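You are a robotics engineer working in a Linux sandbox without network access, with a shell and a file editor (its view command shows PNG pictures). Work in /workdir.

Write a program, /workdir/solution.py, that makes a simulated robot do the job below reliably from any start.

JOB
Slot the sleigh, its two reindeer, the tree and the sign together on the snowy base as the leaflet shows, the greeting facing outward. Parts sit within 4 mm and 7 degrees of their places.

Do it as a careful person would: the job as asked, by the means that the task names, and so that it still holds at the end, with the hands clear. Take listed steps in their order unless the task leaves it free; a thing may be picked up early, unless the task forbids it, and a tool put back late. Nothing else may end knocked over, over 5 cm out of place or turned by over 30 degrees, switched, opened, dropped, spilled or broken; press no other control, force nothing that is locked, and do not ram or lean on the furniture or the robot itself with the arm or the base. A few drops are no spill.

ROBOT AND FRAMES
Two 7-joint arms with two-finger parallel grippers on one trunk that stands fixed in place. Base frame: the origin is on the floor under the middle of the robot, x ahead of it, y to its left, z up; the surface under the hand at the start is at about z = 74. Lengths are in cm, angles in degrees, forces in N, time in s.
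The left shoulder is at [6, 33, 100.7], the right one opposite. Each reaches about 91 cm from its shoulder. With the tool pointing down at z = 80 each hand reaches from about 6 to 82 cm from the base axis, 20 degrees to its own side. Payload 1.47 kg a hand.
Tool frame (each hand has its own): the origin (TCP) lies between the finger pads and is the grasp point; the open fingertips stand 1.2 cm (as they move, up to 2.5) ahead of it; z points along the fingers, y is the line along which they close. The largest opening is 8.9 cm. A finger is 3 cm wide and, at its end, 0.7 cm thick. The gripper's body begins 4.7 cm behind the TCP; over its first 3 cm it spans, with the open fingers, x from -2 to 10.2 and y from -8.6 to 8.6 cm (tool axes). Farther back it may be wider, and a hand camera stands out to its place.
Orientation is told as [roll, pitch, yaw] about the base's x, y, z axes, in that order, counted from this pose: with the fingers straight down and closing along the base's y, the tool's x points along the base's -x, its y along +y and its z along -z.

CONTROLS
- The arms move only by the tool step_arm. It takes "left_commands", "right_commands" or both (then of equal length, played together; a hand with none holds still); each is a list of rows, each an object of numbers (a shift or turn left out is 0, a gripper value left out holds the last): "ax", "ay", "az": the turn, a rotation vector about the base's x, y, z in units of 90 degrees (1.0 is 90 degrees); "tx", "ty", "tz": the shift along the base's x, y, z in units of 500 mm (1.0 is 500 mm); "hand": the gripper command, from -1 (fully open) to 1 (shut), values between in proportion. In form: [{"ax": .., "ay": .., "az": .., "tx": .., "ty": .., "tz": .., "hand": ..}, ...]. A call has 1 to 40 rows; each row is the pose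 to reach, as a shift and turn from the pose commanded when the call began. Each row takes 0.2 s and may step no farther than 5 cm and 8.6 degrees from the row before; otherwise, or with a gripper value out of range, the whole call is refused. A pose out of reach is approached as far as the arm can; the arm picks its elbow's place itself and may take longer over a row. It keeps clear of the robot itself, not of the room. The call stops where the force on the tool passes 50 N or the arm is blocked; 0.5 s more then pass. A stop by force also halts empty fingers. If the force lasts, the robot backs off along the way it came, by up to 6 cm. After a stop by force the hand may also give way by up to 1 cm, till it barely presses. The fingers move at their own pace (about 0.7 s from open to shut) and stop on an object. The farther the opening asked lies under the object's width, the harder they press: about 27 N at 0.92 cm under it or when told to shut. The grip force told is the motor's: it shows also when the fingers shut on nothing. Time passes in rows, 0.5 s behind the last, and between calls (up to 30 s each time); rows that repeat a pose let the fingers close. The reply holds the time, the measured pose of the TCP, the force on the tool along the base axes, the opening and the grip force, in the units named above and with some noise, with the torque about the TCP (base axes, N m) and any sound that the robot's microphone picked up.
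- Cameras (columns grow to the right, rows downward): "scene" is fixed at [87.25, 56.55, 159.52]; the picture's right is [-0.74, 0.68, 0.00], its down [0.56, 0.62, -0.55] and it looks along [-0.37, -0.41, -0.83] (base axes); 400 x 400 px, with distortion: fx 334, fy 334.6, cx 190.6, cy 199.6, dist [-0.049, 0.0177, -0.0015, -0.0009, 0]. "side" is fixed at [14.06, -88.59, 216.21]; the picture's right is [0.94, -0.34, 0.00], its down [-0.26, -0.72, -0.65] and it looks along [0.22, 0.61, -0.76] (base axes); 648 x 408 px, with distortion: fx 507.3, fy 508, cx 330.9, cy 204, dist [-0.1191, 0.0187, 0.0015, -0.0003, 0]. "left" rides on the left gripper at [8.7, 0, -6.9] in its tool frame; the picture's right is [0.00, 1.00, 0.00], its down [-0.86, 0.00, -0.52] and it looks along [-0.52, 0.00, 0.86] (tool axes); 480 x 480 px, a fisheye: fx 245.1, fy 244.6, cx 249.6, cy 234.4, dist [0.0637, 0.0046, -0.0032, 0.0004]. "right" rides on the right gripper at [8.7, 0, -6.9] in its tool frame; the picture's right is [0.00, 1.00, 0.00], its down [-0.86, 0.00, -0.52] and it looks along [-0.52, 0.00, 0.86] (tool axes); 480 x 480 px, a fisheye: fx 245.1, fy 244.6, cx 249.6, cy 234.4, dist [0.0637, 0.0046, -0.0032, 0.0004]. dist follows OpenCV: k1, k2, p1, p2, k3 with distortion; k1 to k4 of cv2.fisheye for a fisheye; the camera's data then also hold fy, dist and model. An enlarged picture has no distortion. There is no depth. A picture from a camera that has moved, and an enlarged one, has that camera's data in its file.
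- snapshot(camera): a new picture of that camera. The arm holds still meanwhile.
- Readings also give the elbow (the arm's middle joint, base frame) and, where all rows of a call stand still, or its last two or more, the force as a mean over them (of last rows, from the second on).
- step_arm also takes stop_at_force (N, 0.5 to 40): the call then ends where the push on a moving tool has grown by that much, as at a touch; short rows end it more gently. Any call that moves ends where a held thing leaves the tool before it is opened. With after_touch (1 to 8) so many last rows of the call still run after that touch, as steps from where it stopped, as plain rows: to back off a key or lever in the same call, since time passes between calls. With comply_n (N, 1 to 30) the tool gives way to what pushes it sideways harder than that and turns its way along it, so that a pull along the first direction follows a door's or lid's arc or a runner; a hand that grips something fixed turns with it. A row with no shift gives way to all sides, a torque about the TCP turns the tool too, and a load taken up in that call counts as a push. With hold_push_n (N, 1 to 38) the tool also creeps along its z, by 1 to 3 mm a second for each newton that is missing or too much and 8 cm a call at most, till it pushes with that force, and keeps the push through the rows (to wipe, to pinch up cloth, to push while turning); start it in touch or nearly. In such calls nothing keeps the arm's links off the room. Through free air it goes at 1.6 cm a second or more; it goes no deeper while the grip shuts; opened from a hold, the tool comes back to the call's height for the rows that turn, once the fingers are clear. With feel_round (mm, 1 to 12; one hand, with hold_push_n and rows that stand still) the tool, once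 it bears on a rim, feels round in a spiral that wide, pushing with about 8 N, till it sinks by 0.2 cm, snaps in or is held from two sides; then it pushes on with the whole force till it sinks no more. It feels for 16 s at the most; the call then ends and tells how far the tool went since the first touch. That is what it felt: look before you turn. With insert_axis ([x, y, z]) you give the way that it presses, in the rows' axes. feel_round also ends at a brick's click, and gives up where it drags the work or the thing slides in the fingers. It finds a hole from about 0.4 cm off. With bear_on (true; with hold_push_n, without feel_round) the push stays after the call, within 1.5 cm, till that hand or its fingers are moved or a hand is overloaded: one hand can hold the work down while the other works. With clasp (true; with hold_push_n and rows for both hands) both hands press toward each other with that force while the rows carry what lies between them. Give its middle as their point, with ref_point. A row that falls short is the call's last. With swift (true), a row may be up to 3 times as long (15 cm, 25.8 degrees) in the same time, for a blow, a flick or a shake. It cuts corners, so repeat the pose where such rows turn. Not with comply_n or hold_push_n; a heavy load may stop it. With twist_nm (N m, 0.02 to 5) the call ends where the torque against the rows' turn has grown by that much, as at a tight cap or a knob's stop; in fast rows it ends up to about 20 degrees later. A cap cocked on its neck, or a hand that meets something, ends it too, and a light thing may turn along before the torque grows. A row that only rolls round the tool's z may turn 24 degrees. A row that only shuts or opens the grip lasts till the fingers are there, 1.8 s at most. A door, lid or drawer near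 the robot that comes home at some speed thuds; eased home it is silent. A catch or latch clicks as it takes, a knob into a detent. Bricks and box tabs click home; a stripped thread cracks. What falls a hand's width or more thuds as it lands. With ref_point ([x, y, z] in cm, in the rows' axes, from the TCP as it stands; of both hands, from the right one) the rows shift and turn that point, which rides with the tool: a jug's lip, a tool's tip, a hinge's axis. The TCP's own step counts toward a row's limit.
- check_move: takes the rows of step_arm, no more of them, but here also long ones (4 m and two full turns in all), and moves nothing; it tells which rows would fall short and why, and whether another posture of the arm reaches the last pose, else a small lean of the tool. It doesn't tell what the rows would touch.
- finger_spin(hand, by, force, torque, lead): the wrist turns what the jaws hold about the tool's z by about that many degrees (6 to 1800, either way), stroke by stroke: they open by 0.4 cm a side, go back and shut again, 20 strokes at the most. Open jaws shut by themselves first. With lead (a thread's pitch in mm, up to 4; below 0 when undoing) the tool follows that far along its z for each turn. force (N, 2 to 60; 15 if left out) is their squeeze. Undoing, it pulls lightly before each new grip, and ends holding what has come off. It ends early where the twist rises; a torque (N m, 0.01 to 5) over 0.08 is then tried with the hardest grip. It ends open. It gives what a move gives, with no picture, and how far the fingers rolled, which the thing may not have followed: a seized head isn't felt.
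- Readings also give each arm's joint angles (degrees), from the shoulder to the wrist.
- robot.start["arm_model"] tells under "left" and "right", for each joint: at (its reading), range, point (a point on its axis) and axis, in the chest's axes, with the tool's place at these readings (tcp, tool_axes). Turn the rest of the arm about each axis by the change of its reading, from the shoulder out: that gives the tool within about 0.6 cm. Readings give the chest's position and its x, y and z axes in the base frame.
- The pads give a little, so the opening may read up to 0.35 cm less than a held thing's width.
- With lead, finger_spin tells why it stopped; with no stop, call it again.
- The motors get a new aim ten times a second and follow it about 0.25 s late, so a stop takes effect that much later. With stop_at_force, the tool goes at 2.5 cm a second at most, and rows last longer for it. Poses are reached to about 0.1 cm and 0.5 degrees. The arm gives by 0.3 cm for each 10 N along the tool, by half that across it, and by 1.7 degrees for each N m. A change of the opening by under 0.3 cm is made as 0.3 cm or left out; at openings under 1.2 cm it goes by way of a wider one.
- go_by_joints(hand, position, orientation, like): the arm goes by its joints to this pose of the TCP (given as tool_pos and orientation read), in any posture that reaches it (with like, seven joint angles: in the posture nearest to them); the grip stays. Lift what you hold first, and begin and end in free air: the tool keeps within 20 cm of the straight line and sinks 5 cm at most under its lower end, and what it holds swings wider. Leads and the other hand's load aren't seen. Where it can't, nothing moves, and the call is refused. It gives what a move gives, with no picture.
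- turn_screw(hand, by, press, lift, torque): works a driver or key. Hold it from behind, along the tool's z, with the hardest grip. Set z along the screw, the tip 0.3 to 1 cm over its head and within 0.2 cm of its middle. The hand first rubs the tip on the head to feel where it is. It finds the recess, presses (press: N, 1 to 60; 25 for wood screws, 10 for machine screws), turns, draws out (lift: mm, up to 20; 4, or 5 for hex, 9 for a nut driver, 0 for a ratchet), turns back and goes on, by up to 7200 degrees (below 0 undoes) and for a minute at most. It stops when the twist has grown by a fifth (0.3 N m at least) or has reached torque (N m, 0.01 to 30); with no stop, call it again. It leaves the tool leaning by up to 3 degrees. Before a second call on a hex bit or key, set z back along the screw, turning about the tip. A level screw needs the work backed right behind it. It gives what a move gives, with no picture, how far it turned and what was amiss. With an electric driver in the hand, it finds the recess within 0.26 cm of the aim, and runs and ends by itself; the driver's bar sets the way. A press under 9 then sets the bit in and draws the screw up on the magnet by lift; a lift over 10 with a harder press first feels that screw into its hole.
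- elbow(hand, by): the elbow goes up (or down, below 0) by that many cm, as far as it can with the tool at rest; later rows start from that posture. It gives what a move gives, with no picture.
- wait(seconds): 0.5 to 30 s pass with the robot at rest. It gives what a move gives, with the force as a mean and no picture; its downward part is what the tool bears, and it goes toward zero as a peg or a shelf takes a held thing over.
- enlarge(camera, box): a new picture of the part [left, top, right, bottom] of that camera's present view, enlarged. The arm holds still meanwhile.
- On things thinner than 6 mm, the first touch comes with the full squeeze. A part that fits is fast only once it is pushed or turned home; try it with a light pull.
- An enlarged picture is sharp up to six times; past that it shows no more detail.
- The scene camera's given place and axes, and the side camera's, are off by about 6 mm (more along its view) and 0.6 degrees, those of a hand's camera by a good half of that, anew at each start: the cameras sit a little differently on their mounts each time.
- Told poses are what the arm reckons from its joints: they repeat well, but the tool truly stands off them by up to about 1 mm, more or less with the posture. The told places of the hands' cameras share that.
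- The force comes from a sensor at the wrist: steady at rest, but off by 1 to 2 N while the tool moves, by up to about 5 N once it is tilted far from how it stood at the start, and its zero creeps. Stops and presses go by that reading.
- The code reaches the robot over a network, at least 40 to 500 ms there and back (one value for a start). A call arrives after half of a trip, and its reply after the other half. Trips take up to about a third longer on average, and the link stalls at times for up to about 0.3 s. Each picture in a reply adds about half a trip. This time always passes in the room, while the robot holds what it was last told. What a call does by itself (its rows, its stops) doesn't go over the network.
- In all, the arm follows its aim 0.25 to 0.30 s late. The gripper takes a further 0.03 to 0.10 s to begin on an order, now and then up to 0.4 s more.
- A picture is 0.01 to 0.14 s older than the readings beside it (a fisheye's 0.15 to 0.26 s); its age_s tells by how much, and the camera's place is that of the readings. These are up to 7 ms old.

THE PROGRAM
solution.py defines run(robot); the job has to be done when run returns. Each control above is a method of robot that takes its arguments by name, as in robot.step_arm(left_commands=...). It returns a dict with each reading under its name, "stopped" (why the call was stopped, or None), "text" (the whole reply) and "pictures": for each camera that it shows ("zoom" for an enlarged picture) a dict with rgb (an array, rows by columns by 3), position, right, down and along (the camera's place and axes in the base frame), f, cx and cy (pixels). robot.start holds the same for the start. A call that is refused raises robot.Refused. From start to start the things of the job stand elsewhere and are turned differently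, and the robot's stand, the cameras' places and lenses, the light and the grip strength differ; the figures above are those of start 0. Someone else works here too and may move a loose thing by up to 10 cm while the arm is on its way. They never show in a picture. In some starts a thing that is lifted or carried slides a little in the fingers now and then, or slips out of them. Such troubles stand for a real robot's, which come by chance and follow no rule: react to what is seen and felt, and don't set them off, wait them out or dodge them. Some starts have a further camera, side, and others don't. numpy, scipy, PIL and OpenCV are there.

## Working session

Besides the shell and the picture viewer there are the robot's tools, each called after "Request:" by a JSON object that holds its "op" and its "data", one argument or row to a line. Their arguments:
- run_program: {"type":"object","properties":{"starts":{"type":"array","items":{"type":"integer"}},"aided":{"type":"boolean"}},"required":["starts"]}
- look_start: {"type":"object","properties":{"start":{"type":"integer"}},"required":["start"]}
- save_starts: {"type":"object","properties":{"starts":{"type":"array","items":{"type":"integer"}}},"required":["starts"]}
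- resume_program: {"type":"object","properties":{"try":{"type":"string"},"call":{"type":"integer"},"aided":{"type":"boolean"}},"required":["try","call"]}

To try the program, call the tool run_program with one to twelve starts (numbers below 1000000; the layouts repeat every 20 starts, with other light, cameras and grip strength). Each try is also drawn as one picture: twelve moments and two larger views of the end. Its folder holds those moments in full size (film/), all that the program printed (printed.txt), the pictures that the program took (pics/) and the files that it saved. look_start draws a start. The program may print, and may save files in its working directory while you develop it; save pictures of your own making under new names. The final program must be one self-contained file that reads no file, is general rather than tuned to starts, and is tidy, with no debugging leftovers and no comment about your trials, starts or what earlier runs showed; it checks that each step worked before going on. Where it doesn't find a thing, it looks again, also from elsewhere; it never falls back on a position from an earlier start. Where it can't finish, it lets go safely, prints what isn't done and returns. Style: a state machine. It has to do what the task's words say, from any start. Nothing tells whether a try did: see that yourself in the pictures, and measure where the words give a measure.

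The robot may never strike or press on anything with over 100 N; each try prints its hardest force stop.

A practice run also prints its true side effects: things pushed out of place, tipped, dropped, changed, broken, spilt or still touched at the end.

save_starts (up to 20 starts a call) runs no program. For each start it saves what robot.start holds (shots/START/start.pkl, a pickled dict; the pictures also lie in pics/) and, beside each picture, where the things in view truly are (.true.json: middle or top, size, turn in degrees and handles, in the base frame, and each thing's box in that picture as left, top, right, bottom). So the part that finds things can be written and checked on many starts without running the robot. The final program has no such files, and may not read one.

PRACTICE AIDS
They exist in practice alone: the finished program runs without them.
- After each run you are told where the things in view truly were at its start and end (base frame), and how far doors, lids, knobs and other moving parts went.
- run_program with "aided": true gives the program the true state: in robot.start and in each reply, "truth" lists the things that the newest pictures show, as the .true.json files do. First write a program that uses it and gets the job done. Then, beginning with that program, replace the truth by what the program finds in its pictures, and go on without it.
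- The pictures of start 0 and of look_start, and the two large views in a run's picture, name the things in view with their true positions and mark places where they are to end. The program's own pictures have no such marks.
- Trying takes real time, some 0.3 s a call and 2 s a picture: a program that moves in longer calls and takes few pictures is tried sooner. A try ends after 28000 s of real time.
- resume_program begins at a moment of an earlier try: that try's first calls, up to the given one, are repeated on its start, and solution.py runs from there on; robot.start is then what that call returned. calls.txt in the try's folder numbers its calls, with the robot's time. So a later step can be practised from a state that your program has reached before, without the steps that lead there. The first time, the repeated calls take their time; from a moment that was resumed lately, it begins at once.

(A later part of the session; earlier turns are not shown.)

View /workdir/tmp/m_left.png

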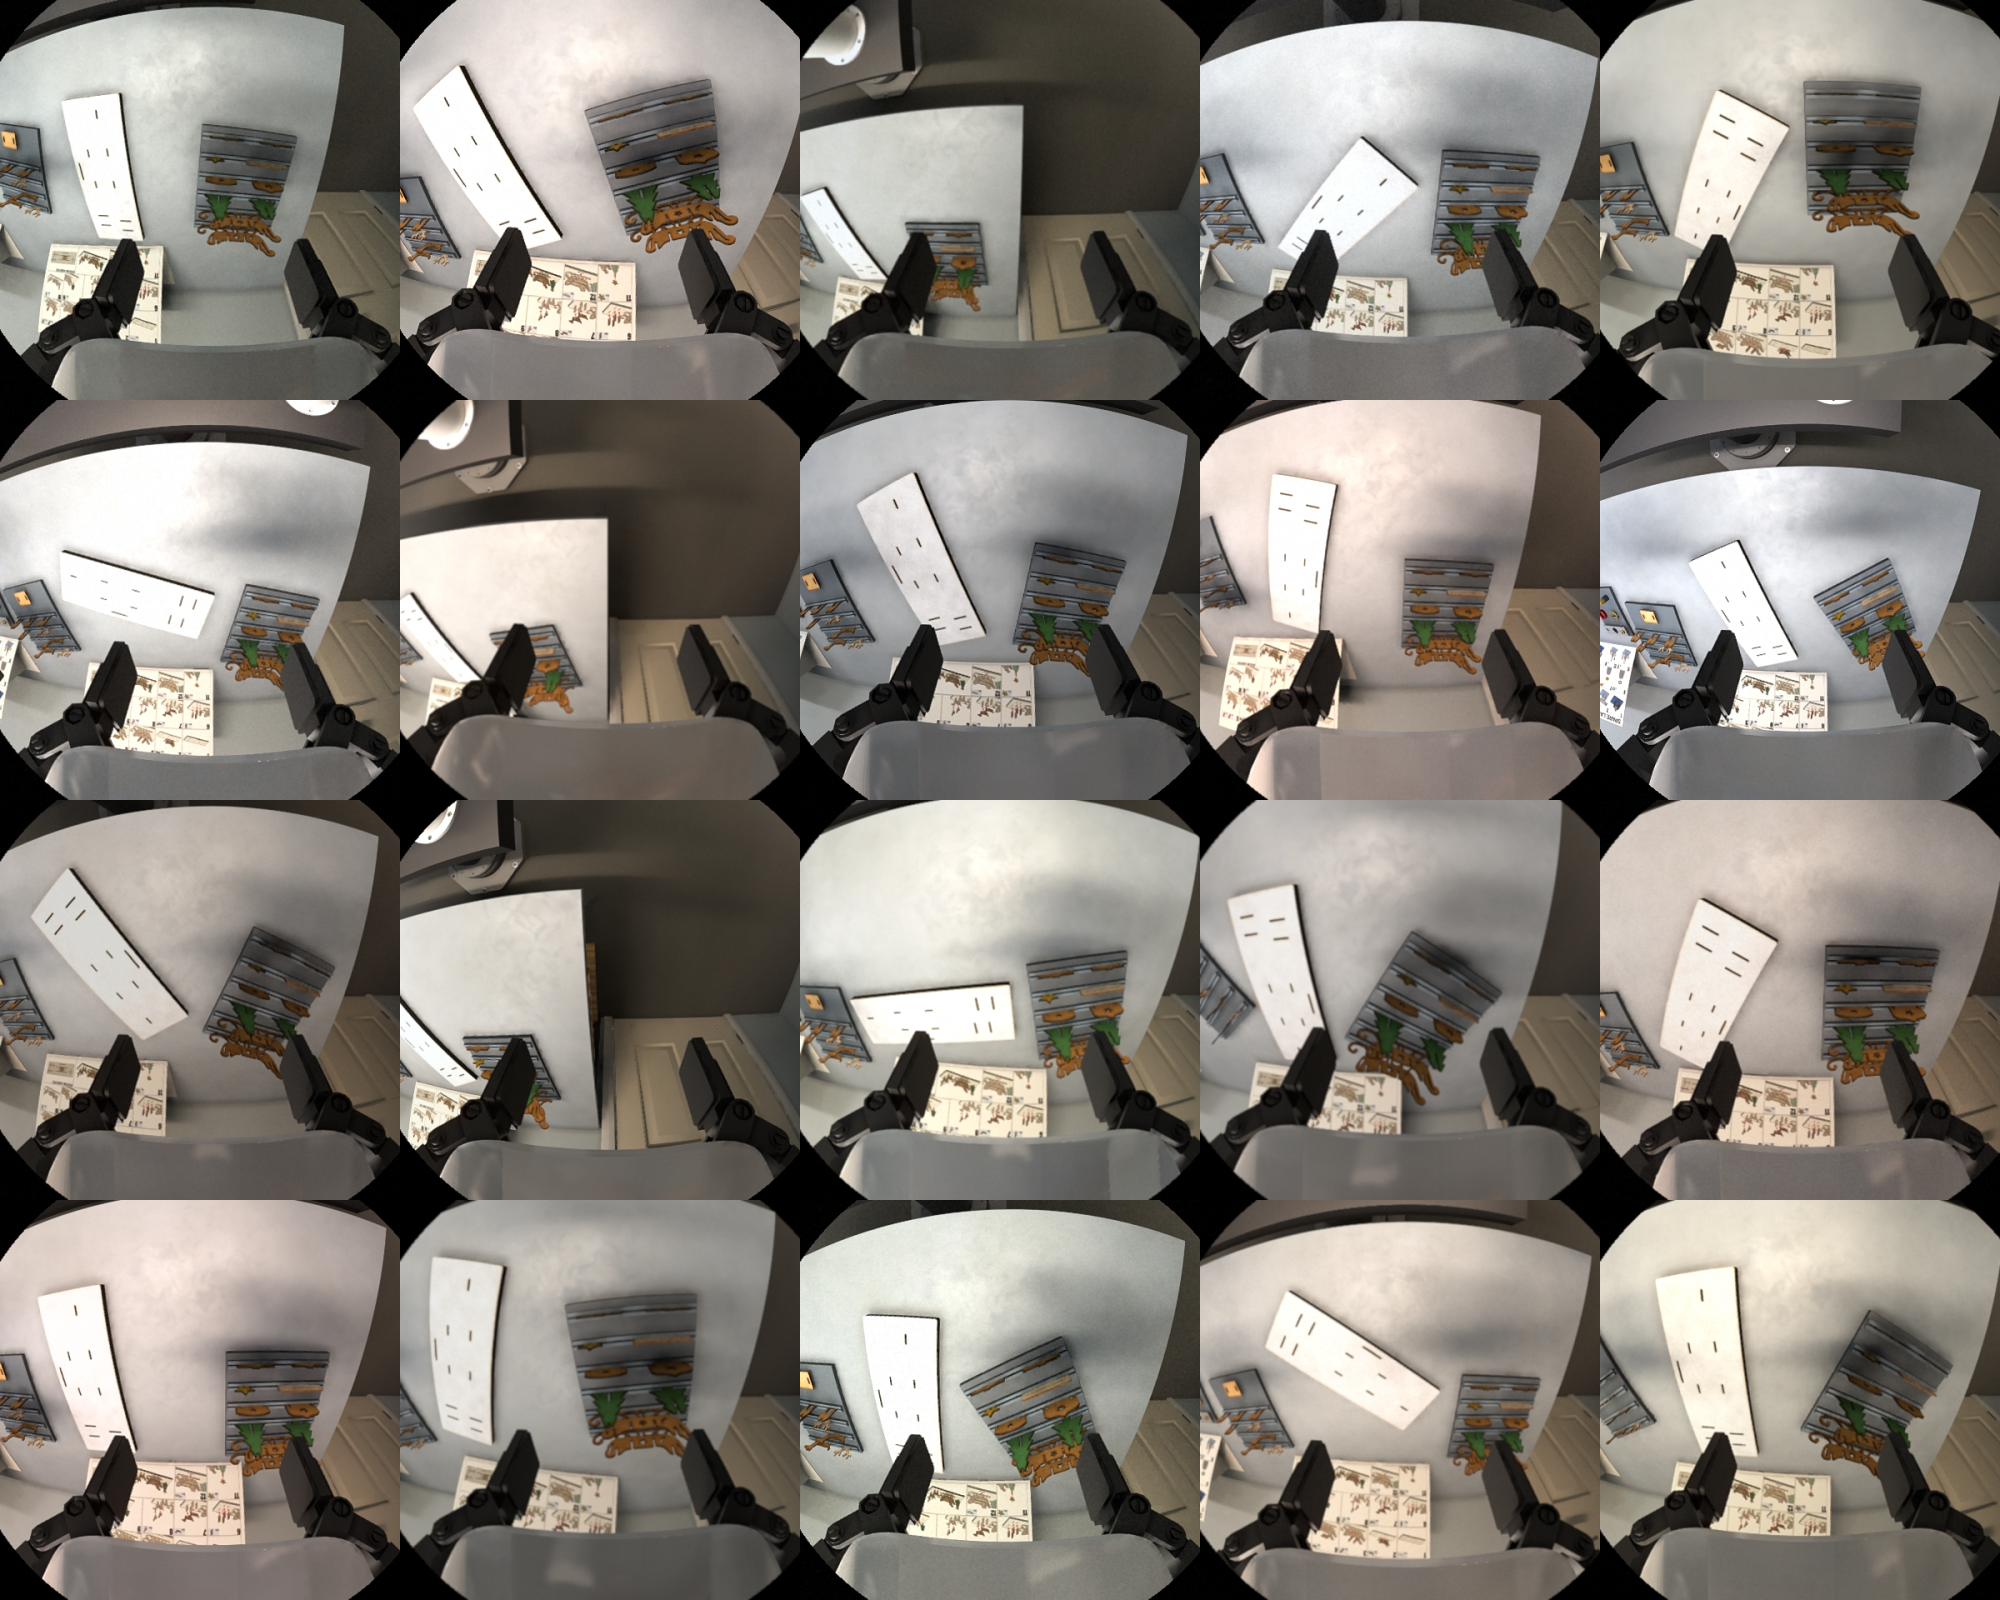

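View /workdir/tmp/m_right.png

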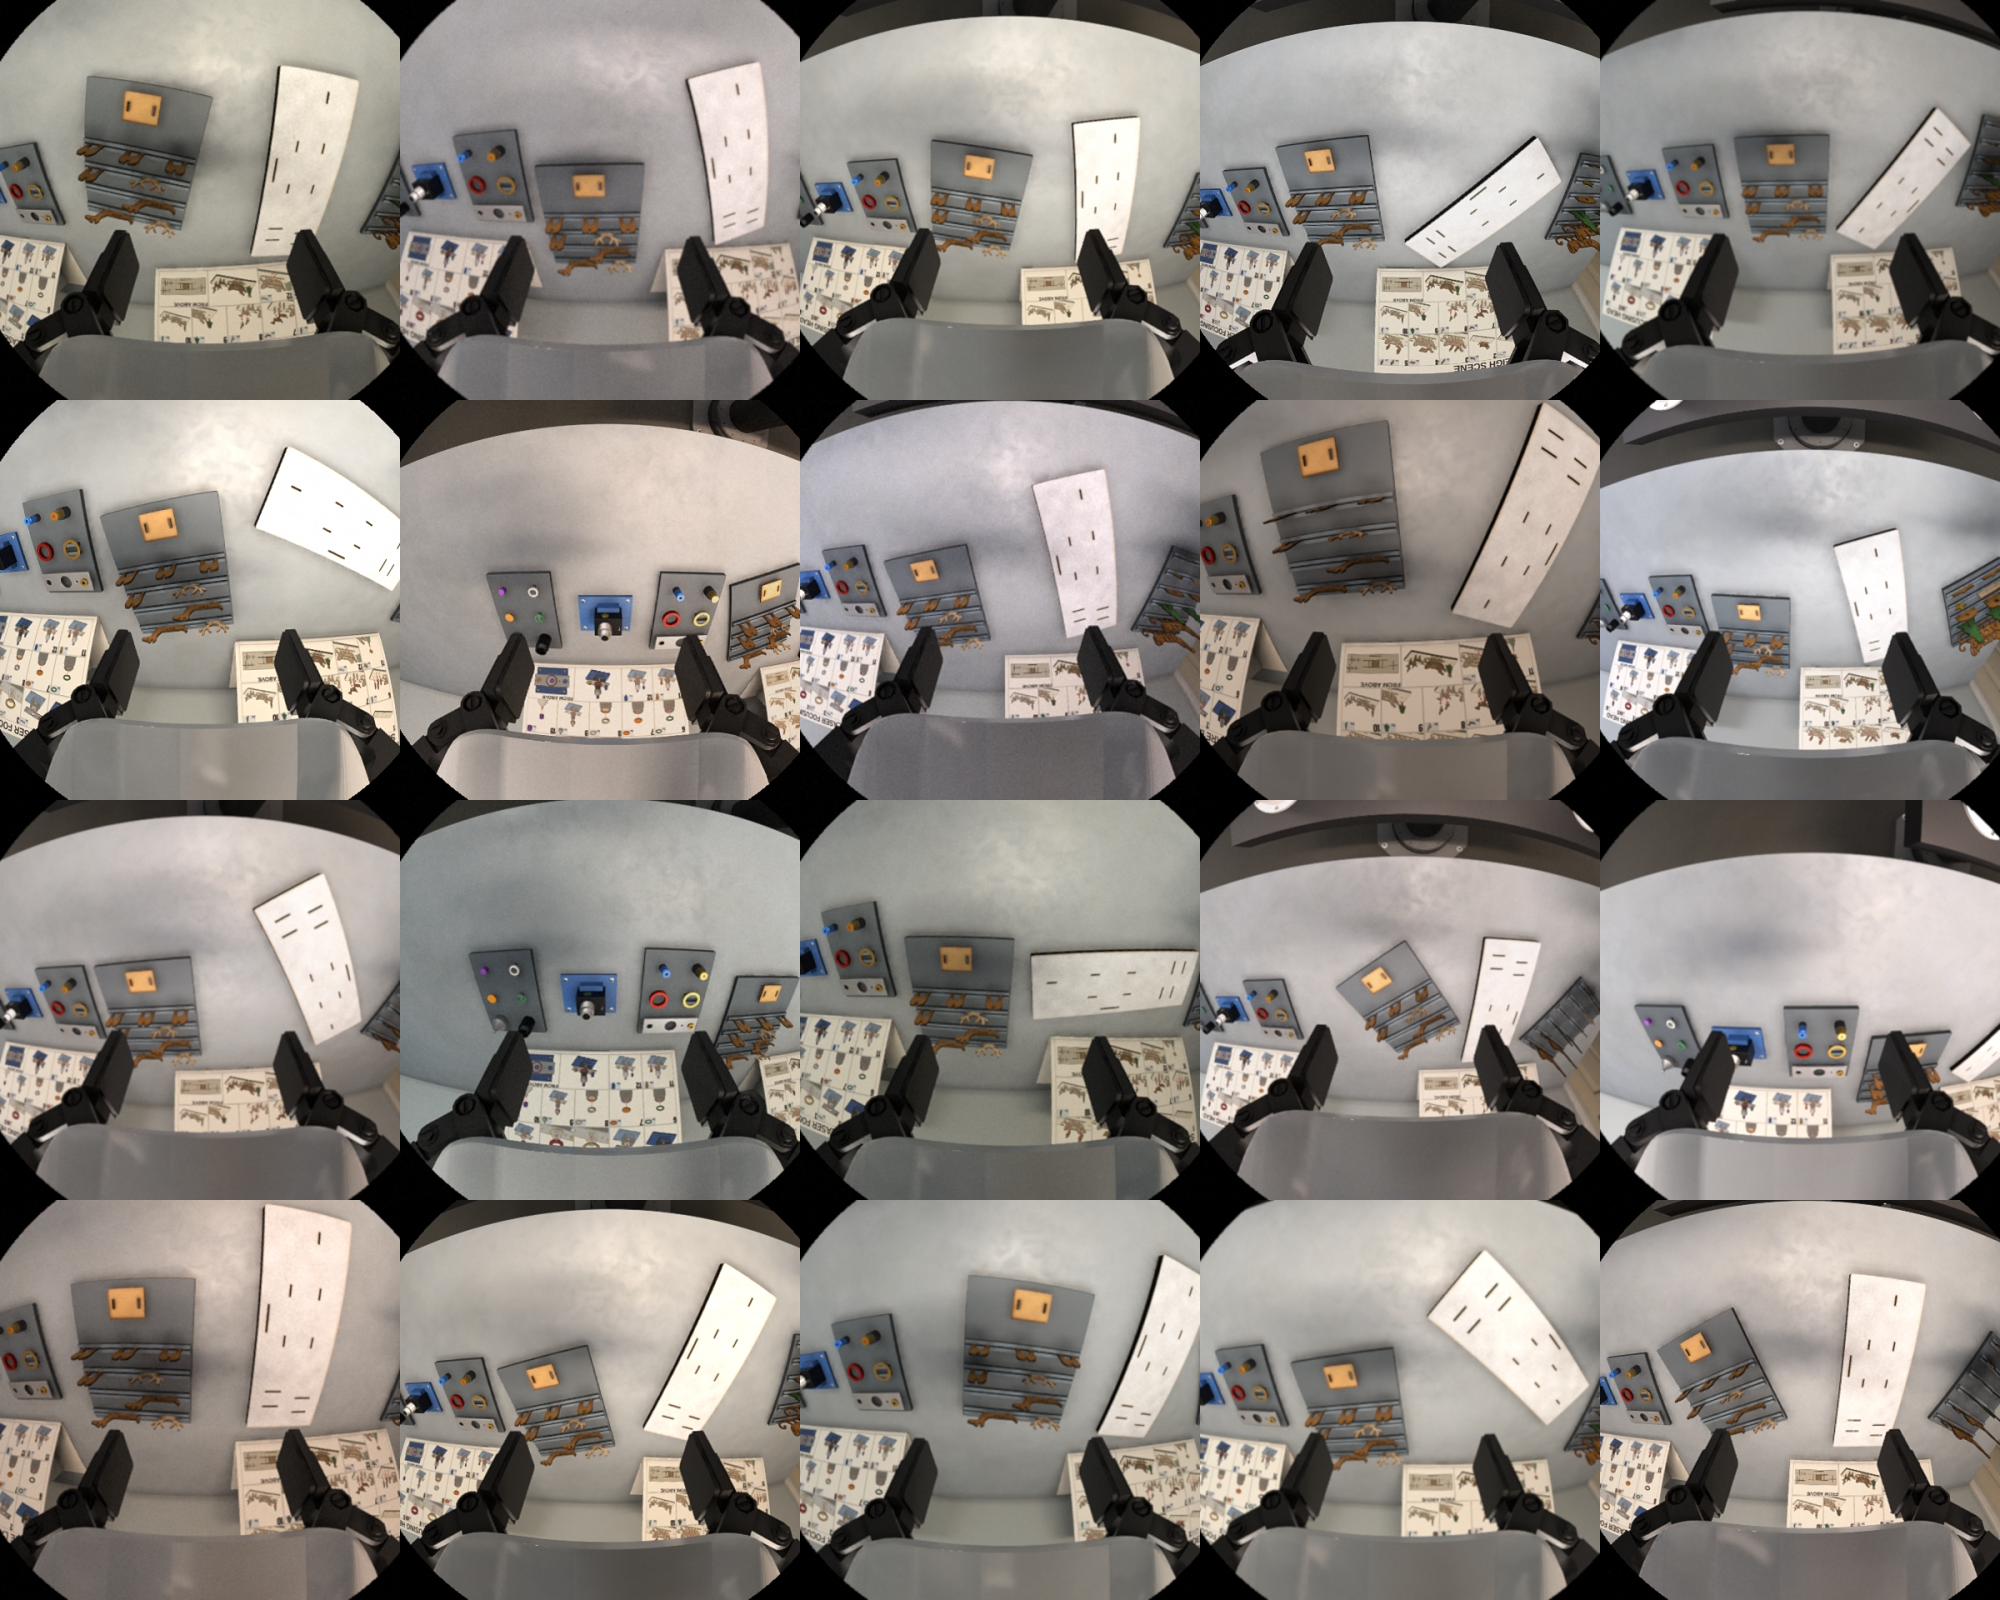

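View /workdir/tmp/lrack_s.png

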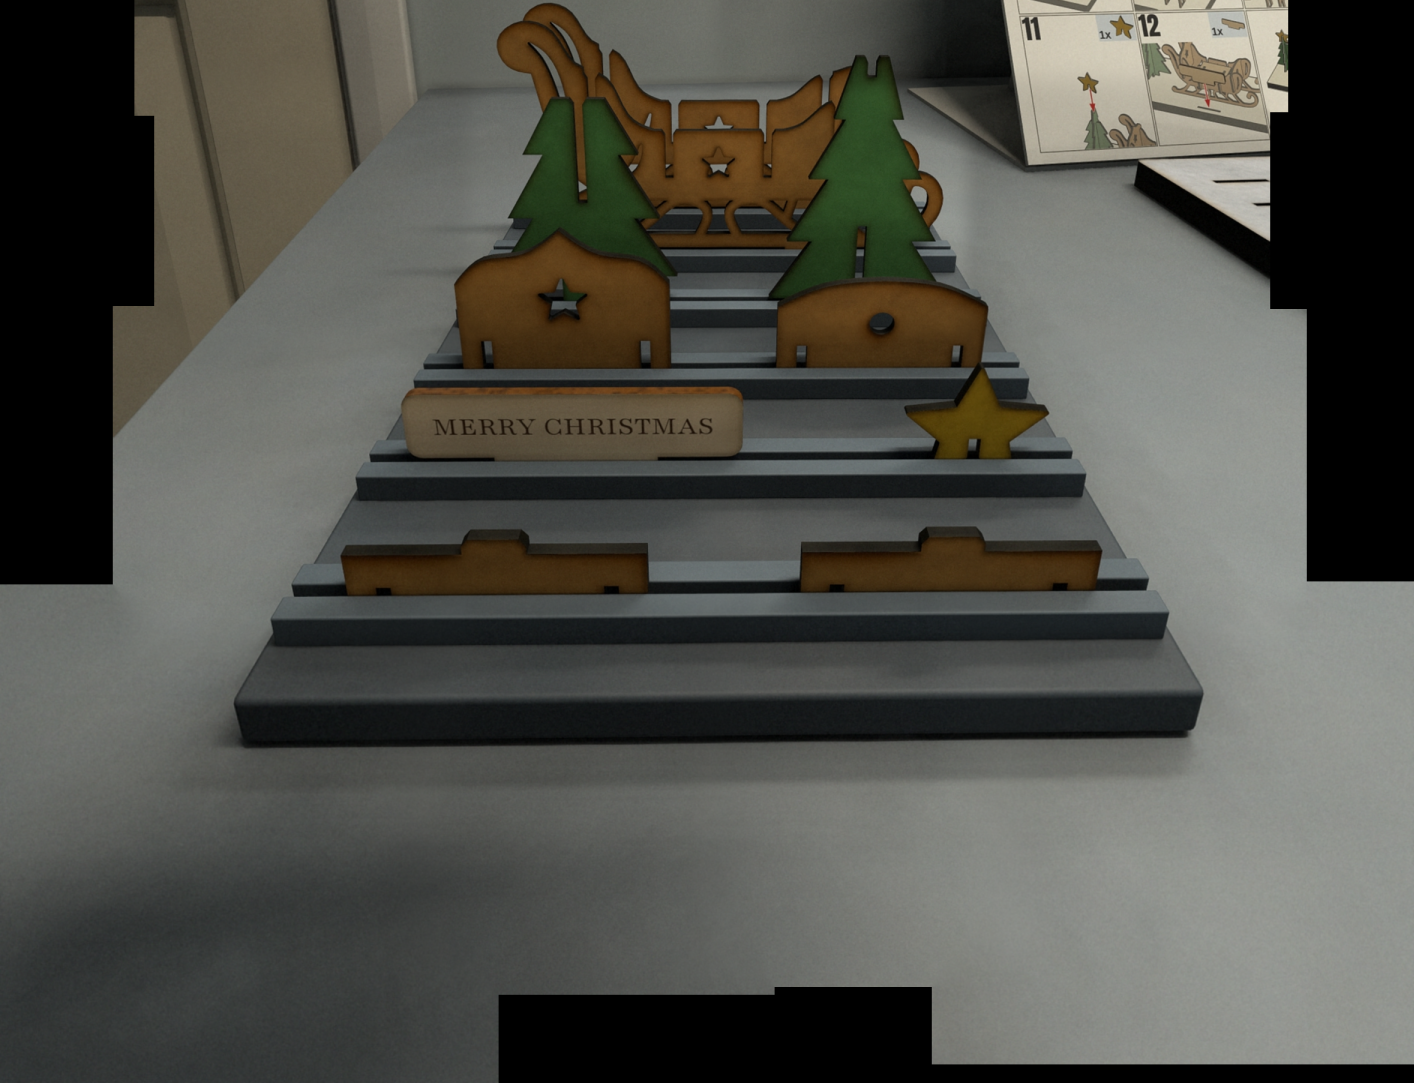

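View /workdir/tmp/rrack_s.png

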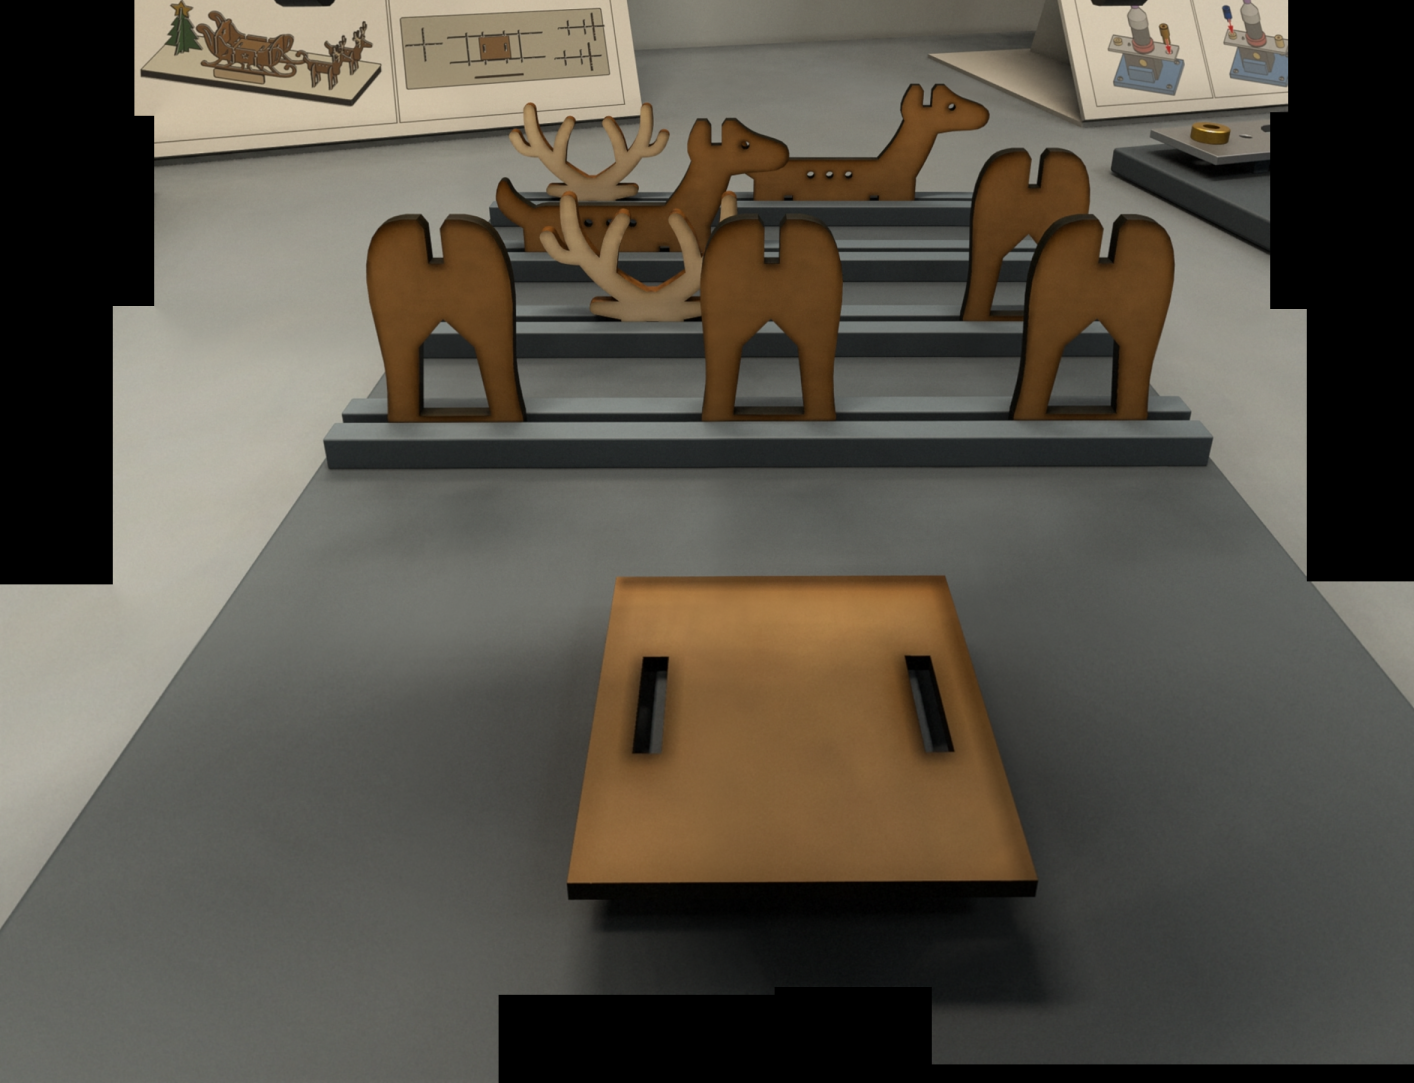

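View /workdir/tmp/leaf_c.png

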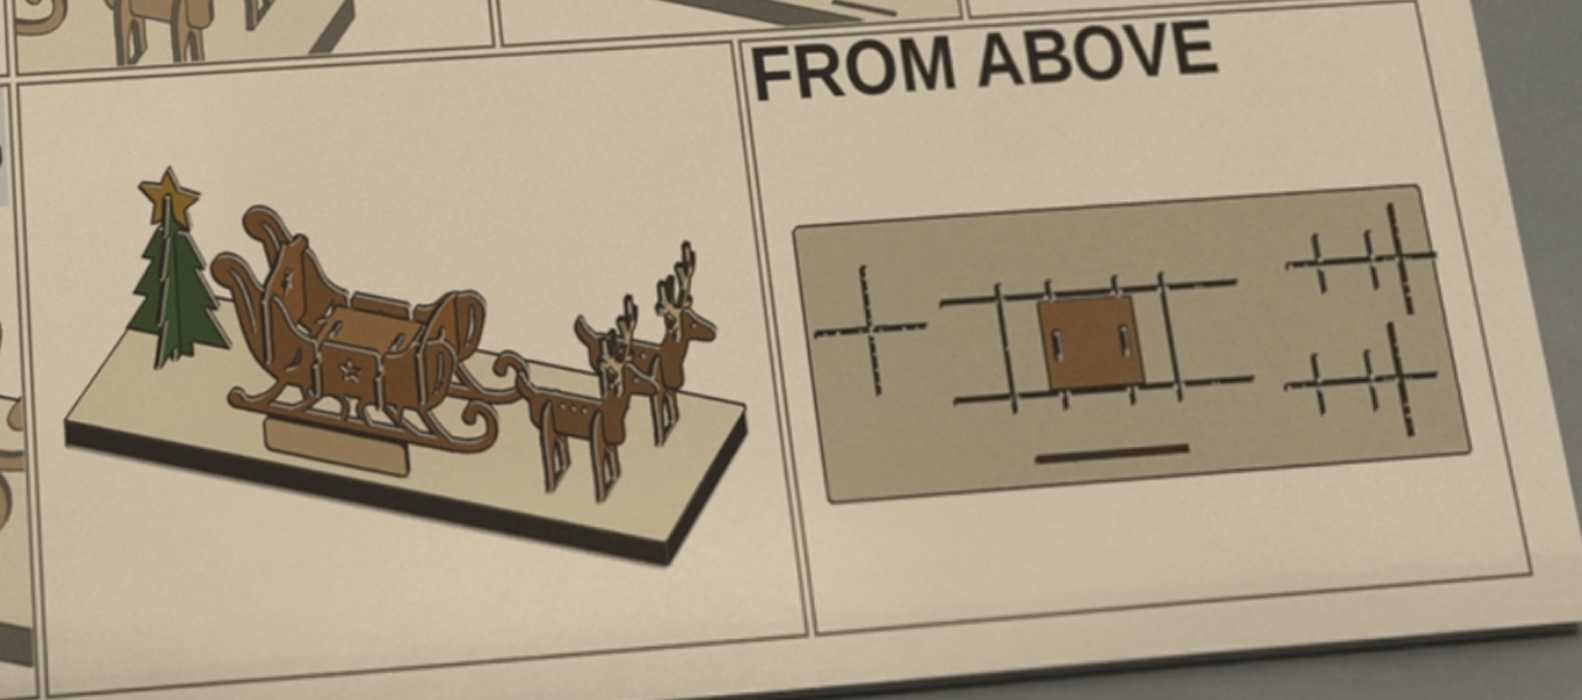

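```bash
cd /workdir; cat runs/008_start0/printed.txt; cat dev/reach1.py; cat dev/ba3.py
```

```text
   pre [ 0.6 -0.2  0.1] [ 0.1 -0.1  0. ] F [0.  0.  0.1] [0.0, -0.01, 0.0] 9.4 []
   grip [ 0.5  0.6 -0.1] [-0.  -0.1 -0. ] F [-0.   0.8  0.3] [0.02, -0.03, -0.05] 10.4 []
   hover 0.15 [ 0.6  1.1 10.4] [0.1 0.  0.3] F [-0.1  0.  -0.1] [0.01, 0.01, 0.01] 24.3 []
   down [0.4 0.6 7.5] [0.1 0.  0.2] F [ 0.1 -0.4  0.5] [-0.04, 0.01, 0.02] 25.9 ["stopped in row 4 (left hand): the force on the tool changed by as much as was asked; the commanded pose now lies on the row's line, as far along as the tool got"]
   hover 0.10 [ 0.2 -0.  10.7] [-0.3 -0.5 -0.3] F [-0.2  0.3 -0.1] [-0.06, 0.03, 0.0] 30.9 []
   down [ 0.  -0.3  7.2] [-0.2 -0.4 -0.2] F [ 0.2 -0.5 -0.1] [-0.02, 0.0, -0.02] 32.5 ["stopped in row 4 (left hand): the force on the tool changed by as much as was asked; the commanded pose now lies on the row's line, as far along as the tool got"]
   hover 0.06 [-0.3  1.1 10.1] [-0.6 -0.   0.3] F [-0.1  0.  -0.2] [0.0, 0.02, 0.0] 37.6 []
   down [-0.8  1.2  8.4] [-0.6 -0.1  0.3] F [ 0.2 -0.1  0.3] [-0.01, -0.04, 0.0] 39.0 ["stopped in row 4 (left hand): the force on the tool changed by as much as was asked; the commanded pose now lies on the row's line, as far along as the tool got"]
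   hover 0.04 [-0.5  0.9 10.4] [-0.2  0.3  0.2] F [ 0.1 -0.2 -0.2] [0.03, -0.01, 0.01] 44.0 []
   down [-0.3  0.   7. ] [-0.1  0.3  0.3] F [ 0.3 -0.6  0.3] [-0.03, 0.0, -0.02] 45.6 ["stopped in row 4 (left hand): the force on the tool changed by as much as was asked; the commanded pose now lies on the row's line, as far along as the tool got"]
   hover -0.04 [ 0.8 -0.  10.5] [ 0.2 -0.  -0.2] F [-0.2 -0.1 -0.4] [0.02, 0.03, 0.0] 50.7 []
   down [ 0.8 -0.3  5.2] [ 0.1 -0.1 -0.1] F [-0.2  0.9  0.4] [0.05, -0.06, -0.05] 52.1 []
   hover -0.07 [-0.1  0.5  9.9] [ 0.2 -0.  -0.2] F [ 0.1 -0.1  0. ] [0.01, -0.01, 0.0] 57.1 []
   down [-0.5  0.2  7.1] [ 0.2 -0.  -0.2] F [ 0.1 -0.3 -0.2] [-0.01, 0.01, -0.02] 58.6 ["stopped in row 4 (left hand): the force on the tool changed by as much as was asked; the commanded pose now lies on the row's line, as far along as the tool got"]
   hover 0.00 [-0.2  0.3 11.3] [0.2 0.  0.3] F [ 0.2  0.2 -0.1] [-0.02, -0.03, 0.02] 63.6 []
   down [-0.4  0.3  7.2] [0.2 0.1 0.3] F [0.4 0.3 0.1] [-0.02, 0.0, 0.01] 65.2 ["stopped in row 4 (left hand): the force on the tool changed by as much as was asked; the commanded pose now lies on the row's line, as far along as the tool got"]
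   touch [0.  1.3 8.5] [-0.2 -0.3 -0.2] F [0.1 0.3 0.2] [-0.03, -0.02, 0.0] 67.5 ["stopped in row 4 (left hand): the force on the tool changed by as much as was asked; the commanded pose now lies on the row's line, as far along as the tool got"]
   feel [ 1.4  0.1 -1. ] [ 0.6 -0.4  0.2] F [-0.7 -0.4  0.4] [-0.02, -0.11, 0.03] 72.0 ['the left tool went since the first touch: [-0.17, -0.1, -0.93]', 'stopped in row 2 (left hand): it sank and bears again, or is held from two sides; the commanded pose is now the measured one']
   push [ 0.9 -0.  -1. ] [ 0.6 -0.5  0.2] F [-0.4 -0.2  3.6] [0.01, 0.16, 0.02] 73.0 []
   push [ 0.7  0.2 -1. ] [ 0.6 -0.5  0.2] F [3.9 0.  8.5] [0.02, 0.17, 0.02] 74.0 []
   push [ 0.7  0.1 -1. ] [ 0.6 -0.4  0.2] F [ 4.9  0.3 10.7] [0.01, 0.19, 0.01] 75.0 []
   push [ 0.7  0.1 -1. ] [ 0.6 -0.4  0.1] F [ 6.2  0.2 13.9] [0.06, -0.06, 0.01] 76.0 []
   open [ 0.8  0.2 -1. ] [ 0.5 -0.4  0.2] F [ 0.1 -0.1  0.1] [0.01, 0.0, 0.0] 77.9 []
short left [51.493 14.72  89.505] [ 0.023 -0.04   0.565  0.002  0.1    0.004]
   pre [-0.2  0.4  0.1] [-0.3 -0.1 -0.1] F [ 0.1 -0.2 -0. ] [-0.02, -0.01, 0.0] 86.7 []
   grip [-0.1  0.1  0.1] [-0.3 -0.1 -0. ] F [ 0.1 -0.8 -0. ] [-0.01, 0.04, -0.05] 87.9 []
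   touch [-0.4  1.1  8.4] [0.  0.1 0.2] F [ 0.3 -0.2  0.1] [-0.06, -0.01, -0.01] 96.0 ["stopped in row 4 (left hand): the force on the tool changed by as much as was asked; the commanded pose now lies on the row's line, as far along as the tool got"]
   hold [-0.5  0.4  7.7] [ 0.  -0.   0.1] F [ 1.7 -0.1  3.9] [-0.06, -0.03, 0.0] 97.3 []
   slide [-0.5  0.4  7.7] [ 0.  -0.   0.1] F [ 1.9 -0.2  3.9] [-0.06, -0.06, 0.0] 98.3 []
   slide [-0.5  0.4  7.7] [ 0.  -0.   0.2] F [ 1.  -0.1  2.6] [-0.04, -0.05, 0.0] 99.3 []
   slide [ 0.  -0.2  6.5] [0.  0.1 0.1] F [ 0.   0.1 -0.3] [-0.05, 0.03, -0.01] 100.3 []
   slide [-0.1 -0.9  3.5] [-0.1  0.2  0.1] F [0.8 0.4 0.3] [-0.02, 0.06, 0.01] 101.3 []
   push [ 0.  -0.7  2.5] [-0.1  0.1  0.1] F [0.5 0.1 0.1] [0.0, 0.02, 0.01] 102.3 []
   push [-0.1 -0.7  0.2] [-0.1  0.1  0.1] F [ 0.1  0.3 -0.2] [-0.04, 0.0, 0.0] 103.3 []
   push [-0.2 -1.  -0.3] [-0.2  0.2  0.1] F [2.4 1.3 1.7] [0.05, 0.12, 0.02] 104.3 []
   push [ 0.1 -0.9 -0.3] [-0.1  0.1  0.1] F [2.9 1.  4.1] [0.0, 0.01, 0.02] 105.3 []
   push [ 0.2 -0.9 -0.4] [-0.1 -0.   0.1] F [4.2 1.1 6.5] [0.02, -0.02, 0.02] 106.3 []
   push [ 0.2 -1.1 -0.4] [-0.2 -0.   0.1] F [ 8.4  2.1 11.6] [0.11, -0.05, 0.01] 107.3 []
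   push [ 0.2 -1.  -0.5] [-0.1 -0.   0.1] F [ 6.5  1.6 12.1] [0.06, -0.12, -0.01] 108.3 []
   push [ 0.1 -0.9 -0.5] [0.  0.1 0.1] F [ 8.9  1.8 16.8] [0.06, 0.01, 0.0] 109.3 []
   pull [ 0.1 -0.9 -0.5] [0.  0.1 0.1] F [ 6.4  1.6 12. ] [0.03, -0.11, 0.0] 110.3 []
   pull [ 0.1 -0.9 -0.6] [-0.1  0.1  0.1] F [4.  1.1 7. ] [0.04, -0.24, 0.01] 111.3 []
   pull [ 0.1 -0.8 -0.6] [-0.1  0.1  0.1] F [1.4 1.  4.2] [0.01, 0.24, 0.02] 112.4 []
   push [ 0.  -0.8 -0.7] [0.  0.1 0.1] F [0.5 0.5 0.5] [-0.04, -0.03, 0.01] 113.8 ["stopped in row 4 (left hand): the force on the tool changed by as much as was asked; the commanded pose now lies on the row's line, as far along as the tool got"]
   open [ 0.  -0.8 -0.8] [-0.1  0.1  0.1] F [0.1 0.1 0.1] [-0.02, 0.0, 0.02] 114.8 []
   pre [-0.3 -0.7  0.1] [-0.5  0.  -0. ] F [ 0.4 -0.1  0.1] [-0.05, 0.0, 0.01] 123.8 []
   grip [-0.4 -0.5  0.2] [-0.5  0.  -0. ] F [0.2 0.4 0.4] [-0.08, -0.04, -0.01] 124.8 []
   hover [-0.  -0.1 32.6] [0.2 0.2 0.1] F [ 0.1 -0.2  0.1] [-0.02, -0.03, 0.01] 135.8 []
   push [-0.1 -0.1 29.5] [0.2 0.2 0.1] F [ 0.3 -0.4  0.1] [-0.05, -0.05, 0.01] 136.7 []
   push [ 0.6 -0.6 27.3] [0.2 0.2 0.1] F [ 0.4 -0.   0.1] [-0.06, 0.0, 0.01] 137.5 []
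   push [ 0.2 -0.4 23.8] [0.2 0.2 0.1] F [0.3 0.2 0.2] [-0.04, -0.01, 0.02] 138.3 []
   push [ 0.2 -0.4 20.7] [0.2 0.2 0.1] F [ 0.3 -0.1  0.1] [-0.04, 0.0, 0.01] 139.1 []
   push [ 0.2 -0.4 17.7] [0.2 0.2 0.1] F [0.2 0.1 0.1] [-0.03, -0.01, 0.01] 139.9 []
   push [ 0.6 -0.1 14.3] [0.2 0.2 0.1] F [ 0.3 -0.2  0.1] [-0.04, -0.02, 0.01] 140.7 []
   push [-0.1 -0.4 11.1] [0.2 0.2 0.1] F [ 0.3 -0.1 -0. ] [-0.04, 0.0, 0.0] 141.5 []
   push [ 0.1 -0.3  9. ] [0.2 0.2 0.1] F [ 0.3 -0.   0.1] [-0.05, 0.01, 0.0] 142.3 []
   push [ 0.3 -0.2  5.5] [0.2 0.2 0.1] F [ 0.2 -0.2  0.2] [-0.03, -0.03, 0.01] 143.1 []
   push [ 0.1 -0.2  2.4] [0.2 0.2 0.1] F [ 0.3 -0.2 -0. ] [-0.05, -0.01, 0.01] 143.9 []
   push [-0.4 -0.5  0.1] [0.2 0.2 0.1] F [ 0.3 -0.   0.1] [-0.03, 0.0, 0.01] 144.7 []
   push [-0.6 -0.3 -0.2] [0.2 0.  0.2] F [ 0.9 -2.5  6.6] [-0.1, 0.03, -0.01] 145.5 []
   open [-0.7 -0.4 -0.2] [0.2 0.2 0.1] F [ 0.4 -0.1  0.2] [-0.05, 0.01, 0.01] 147.0 []
short left [49.488 12.225 89.235] [ 0.018 -0.065  0.325  0.    -0.    -0.396]
   pre [-0.2 -0.3  0.1] [-0.1 -0.4 -0.3] F [ 0.1 -0.3 -0. ] [-0.02, -0.04, 0.01] 155.0 []
   grip [-0.2 -0.2  0.1] [-0.1 -0.4 -0.2] F [ 0.3 -0.2 -0.1] [-0.05, -0.02, -0.05] 156.0 []
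   hover [-0.2 -0.1 33.4] [ 0.  -0.2  0. ] F [ 0.2 -0.2  0.2] [-0.03, -0.01, 0.0] 166.4 []
   push [-0.3  0.1 30.2] [-0.1 -0.2  0. ] F [ 0.2 -0.3  0.2] [-0.01, -0.03, 0.0] 167.3 []
   push [-0.3  0.2 27.6] [ 0.  -0.2  0. ] F [ 0.2 -0.2  0.1] [-0.03, -0.02, 0.01] 168.1 []
   push [-0.2  0.1 24.4] [ 0.  -0.2  0. ] F [ 0.1 -0.2  0.3] [-0.01, -0.02, 0.0] 168.9 []
   push [-0.1  0.3 21.3] [ 0.  -0.1  0. ] F [ 0.1 -0.1  0.2] [-0.02, 0.0, 0.0] 169.8 []
   push [-0.3  0.1 18.3] [ 0.  -0.1  0. ] F [ 0.2 -0.2  0.1] [-0.03, -0.01, 0.01] 170.6 []
   push [-0.1  0.4 15. ] [ 0.  -0.1  0. ] F [ 0.2 -0.2  0. ] [-0.03, -0.02, 0.01] 171.4 []
   push [-0.3  0.3 12.1] [-0.1 -0.2  0. ] F [ 0.1 -0.   0.3] [0.0, 0.01, 0.01] 172.2 []
   push [-0.2  0.3 10. ] [ 0.  -0.2  0. ] F [ 0.1 -0.3  0.3] [-0.02, -0.05, 0.0] 173.0 []
   push [0.  0.5 6.6] [ 0.  -0.2  0. ] F [ 0.3 -0.2  0.1] [-0.04, -0.01, 0.0] 173.8 []
   push [0.  0.4 3.3] [ 0.  -0.1  0. ] F [ 0.2 -0.2  0.1] [-0.03, -0.01, 0.01] 174.6 []
   push [-0.   0.4  0. ] [ 0.  -0.1  0. ] F [ 0.1 -0.1  0.2] [-0.01, 0.0, 0.0] 175.4 []
   push [-0.2  0.6 -0.3] [ 0.  -0.   0.1] F [ 0.5 -2.5  6.1] [0.07, 0.04, 0.0] 176.2 []
   open [-0.2  0.5 -0.3] [ 0.  -0.1  0. ] F [ 0.1 -0.3  0.3] [-0.01, -0.02, 0.0] 177.6 []
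from vis0 import *
exec(open('/workdir/dev/kin0.py').read())
s=pickle.load(open('shots/0/start.pkl','rb'))
K={h:Kin(s,h) for h in('left','right')}
for p in load('runs/005_start0/p*_base_*.pkl')[::4]:
    h=p['name'].split('_')[1]; F,P,A=K[h].fk(np.radians(p['read'][h+'_joint angles'])); T=toolT(p,h); print(h,F[:3,3]-T[:3,3],lg(F[:3,:3]@T[:3,:3].T),P[3]-p['read'][h+'_elbow'])
for z in (79,82,85,88,92,96):
    for r in np.arange(75,60,-.25):
        if K['right'].ik(TT(ori(0,0,0),[6+r,-33,z]),np.radians([0,50,0,50,0,80,-170]),300) is not None: print(z,r); break
tg=dict(wallN=(-2.6,-2.5,0,'l'),wallF=(-2.6,2.5,0,'l'),back=(-7.3,0,90,'l'),dash=(2.5,0,90,'l'),seat=(-2.6,0,90,'r'),leg1=(14,-3,90,'r'),leg2=(15.4,3.2,90,'r'),ant1=(16,-3,90,'r'),ant2=(17.4,3.2,90,'r'),tree=(-15,0,0,'l'),sign=(-2.1,-5.7,0,'l'))
sh=dict(l=np.array([6,33]),r=np.array([6,-33]))
print(list(tg))
for i in range(20):
    th=json.load(open(f'shots/{i}/pics/000_scene.true.json'))['things']; b=th[0]; B=TT(rv([0,0,b['yaw']]),b['centre'])
    o=''
    for k,(x,y,a,h) in tg.items():
        P=app(B,[x,y,0])[:2]; d=np.linalg.norm(P-sh[h]); d2=np.linalg.norm(P-sh['l' if h=='r' else 'r'])
        o+=' %2.0f%s'%(d,('/%2.0f'%d2 if d>69 else '   '))
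    print('%2d %5.0f'%(i,b['yaw']),o,' | wall2 %.0f body2 %.0f'%(np.linalg.norm(th[3]['centre'][:2]-sh['l']),np.linalg.norm(app(TT(rv([0,0,th[12]['yaw']]),th[12]['centre']),[4,4.4,0])[:2]-sh['r'])))
from ba0 import *
S,_,_=pickle.load(open('tmp/ba1.pkl','rb')); S[0,:2]=[-15.3,0.03]
ps=load('runs/005_start0/p*_base_*.pkl')
ps=[p for i,p in enumerate(ps) if i not in (12,13,14,15,16,39)]
B=TT(rv([0,0,-1]),[53.9,12.2,75.6])@D(np.array([-.03,0,.05,.11,.25,-.3]))
X={'left':D(np.array([-0.164,-0.363,-0.281,0.263,-0.901,-0.125])),'right':D(np.array([-0.217,0.288,0.263,0.027,-0.243,0.224]))}
for p in ps: p['h']=p['name'].split('_')[1]
src=sys.argv[1]
def cam(p): return (camT(p) if src=='cam' else TT(camT(p)[:3,:3],toolT(p,p['h'])[:3,3]+camT(p)[:3,:3]@MOUNT[:3,:3].T@MOUNT[:3,3]))
for p in ps: p['C']=cam(p)
for it,r in enumerate((7,5,3,2,2)):
    for p in ps: p['m']=measure(p,np.linalg.inv(p['C']@X[p['h']])@B,pts(S),r)
    def f(x):
        Sx=S+x[:40].reshape(10,4); P=pts(Sx); out=[(Sx-S0)[:,:2].ravel()*.5]
        XX={'left':X['left']@D(x[40:46]),'right':X['right']@D(x[46:52])}; BB=B@D(x[52:58])
        for k,p in enumerate(ps):
            M=np.linalg.inv(p['C']@XX[p['h']])@BB; q,n,ok=p['m']
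            out.append(((proj(p,app(M,P[ok]))-q[ok])*n[ok]).sum(1))
        return np.concatenate(out)
    o=least_squares(f,np.zeros(58),loss='soft_l1',f_scale=.5,max_nfev=8,x_scale='jac'); x=o.x
    S=S+x[:40].reshape(10,4); X={'left':X['left']@D(x[40:46]),'right':X['right']@D(x[46:52])}; B=B@D(x[52:58])
    print(it,np.median(abs(o.fun)),o.fun.std())
print(S); print(B[:3,3],lg(B[:3,:3]))
for h in X: print(h,X[h][:3,3],lg(X[h][:3,:3]))
P=pts(S)
for p in ps:
    q,n,ok=p['m']; c=P[ok].mean(0); M=np.linalg.inv(p['C']@X[p['h']])@B
    if ok.sum()<30: continue
    o=least_squares(lambda e:np.r_[((proj(p,app(M@D(np.r_[e[:3],0,0,e[3]]),P[ok]-c)+M[:3,:3]@c)-q[ok])*n[ok]).sum(1),e*2],np.zeros(4),loss='soft_l1',f_scale=.3)
    print(p['h'],ok.sum(),(o.x*[10,10,10,1]).round(2),np.median(abs(o.fun)).round(2),p['read'][p['h']+'_orientation'],p['read'][p['h']+'_tool_pos'])
```

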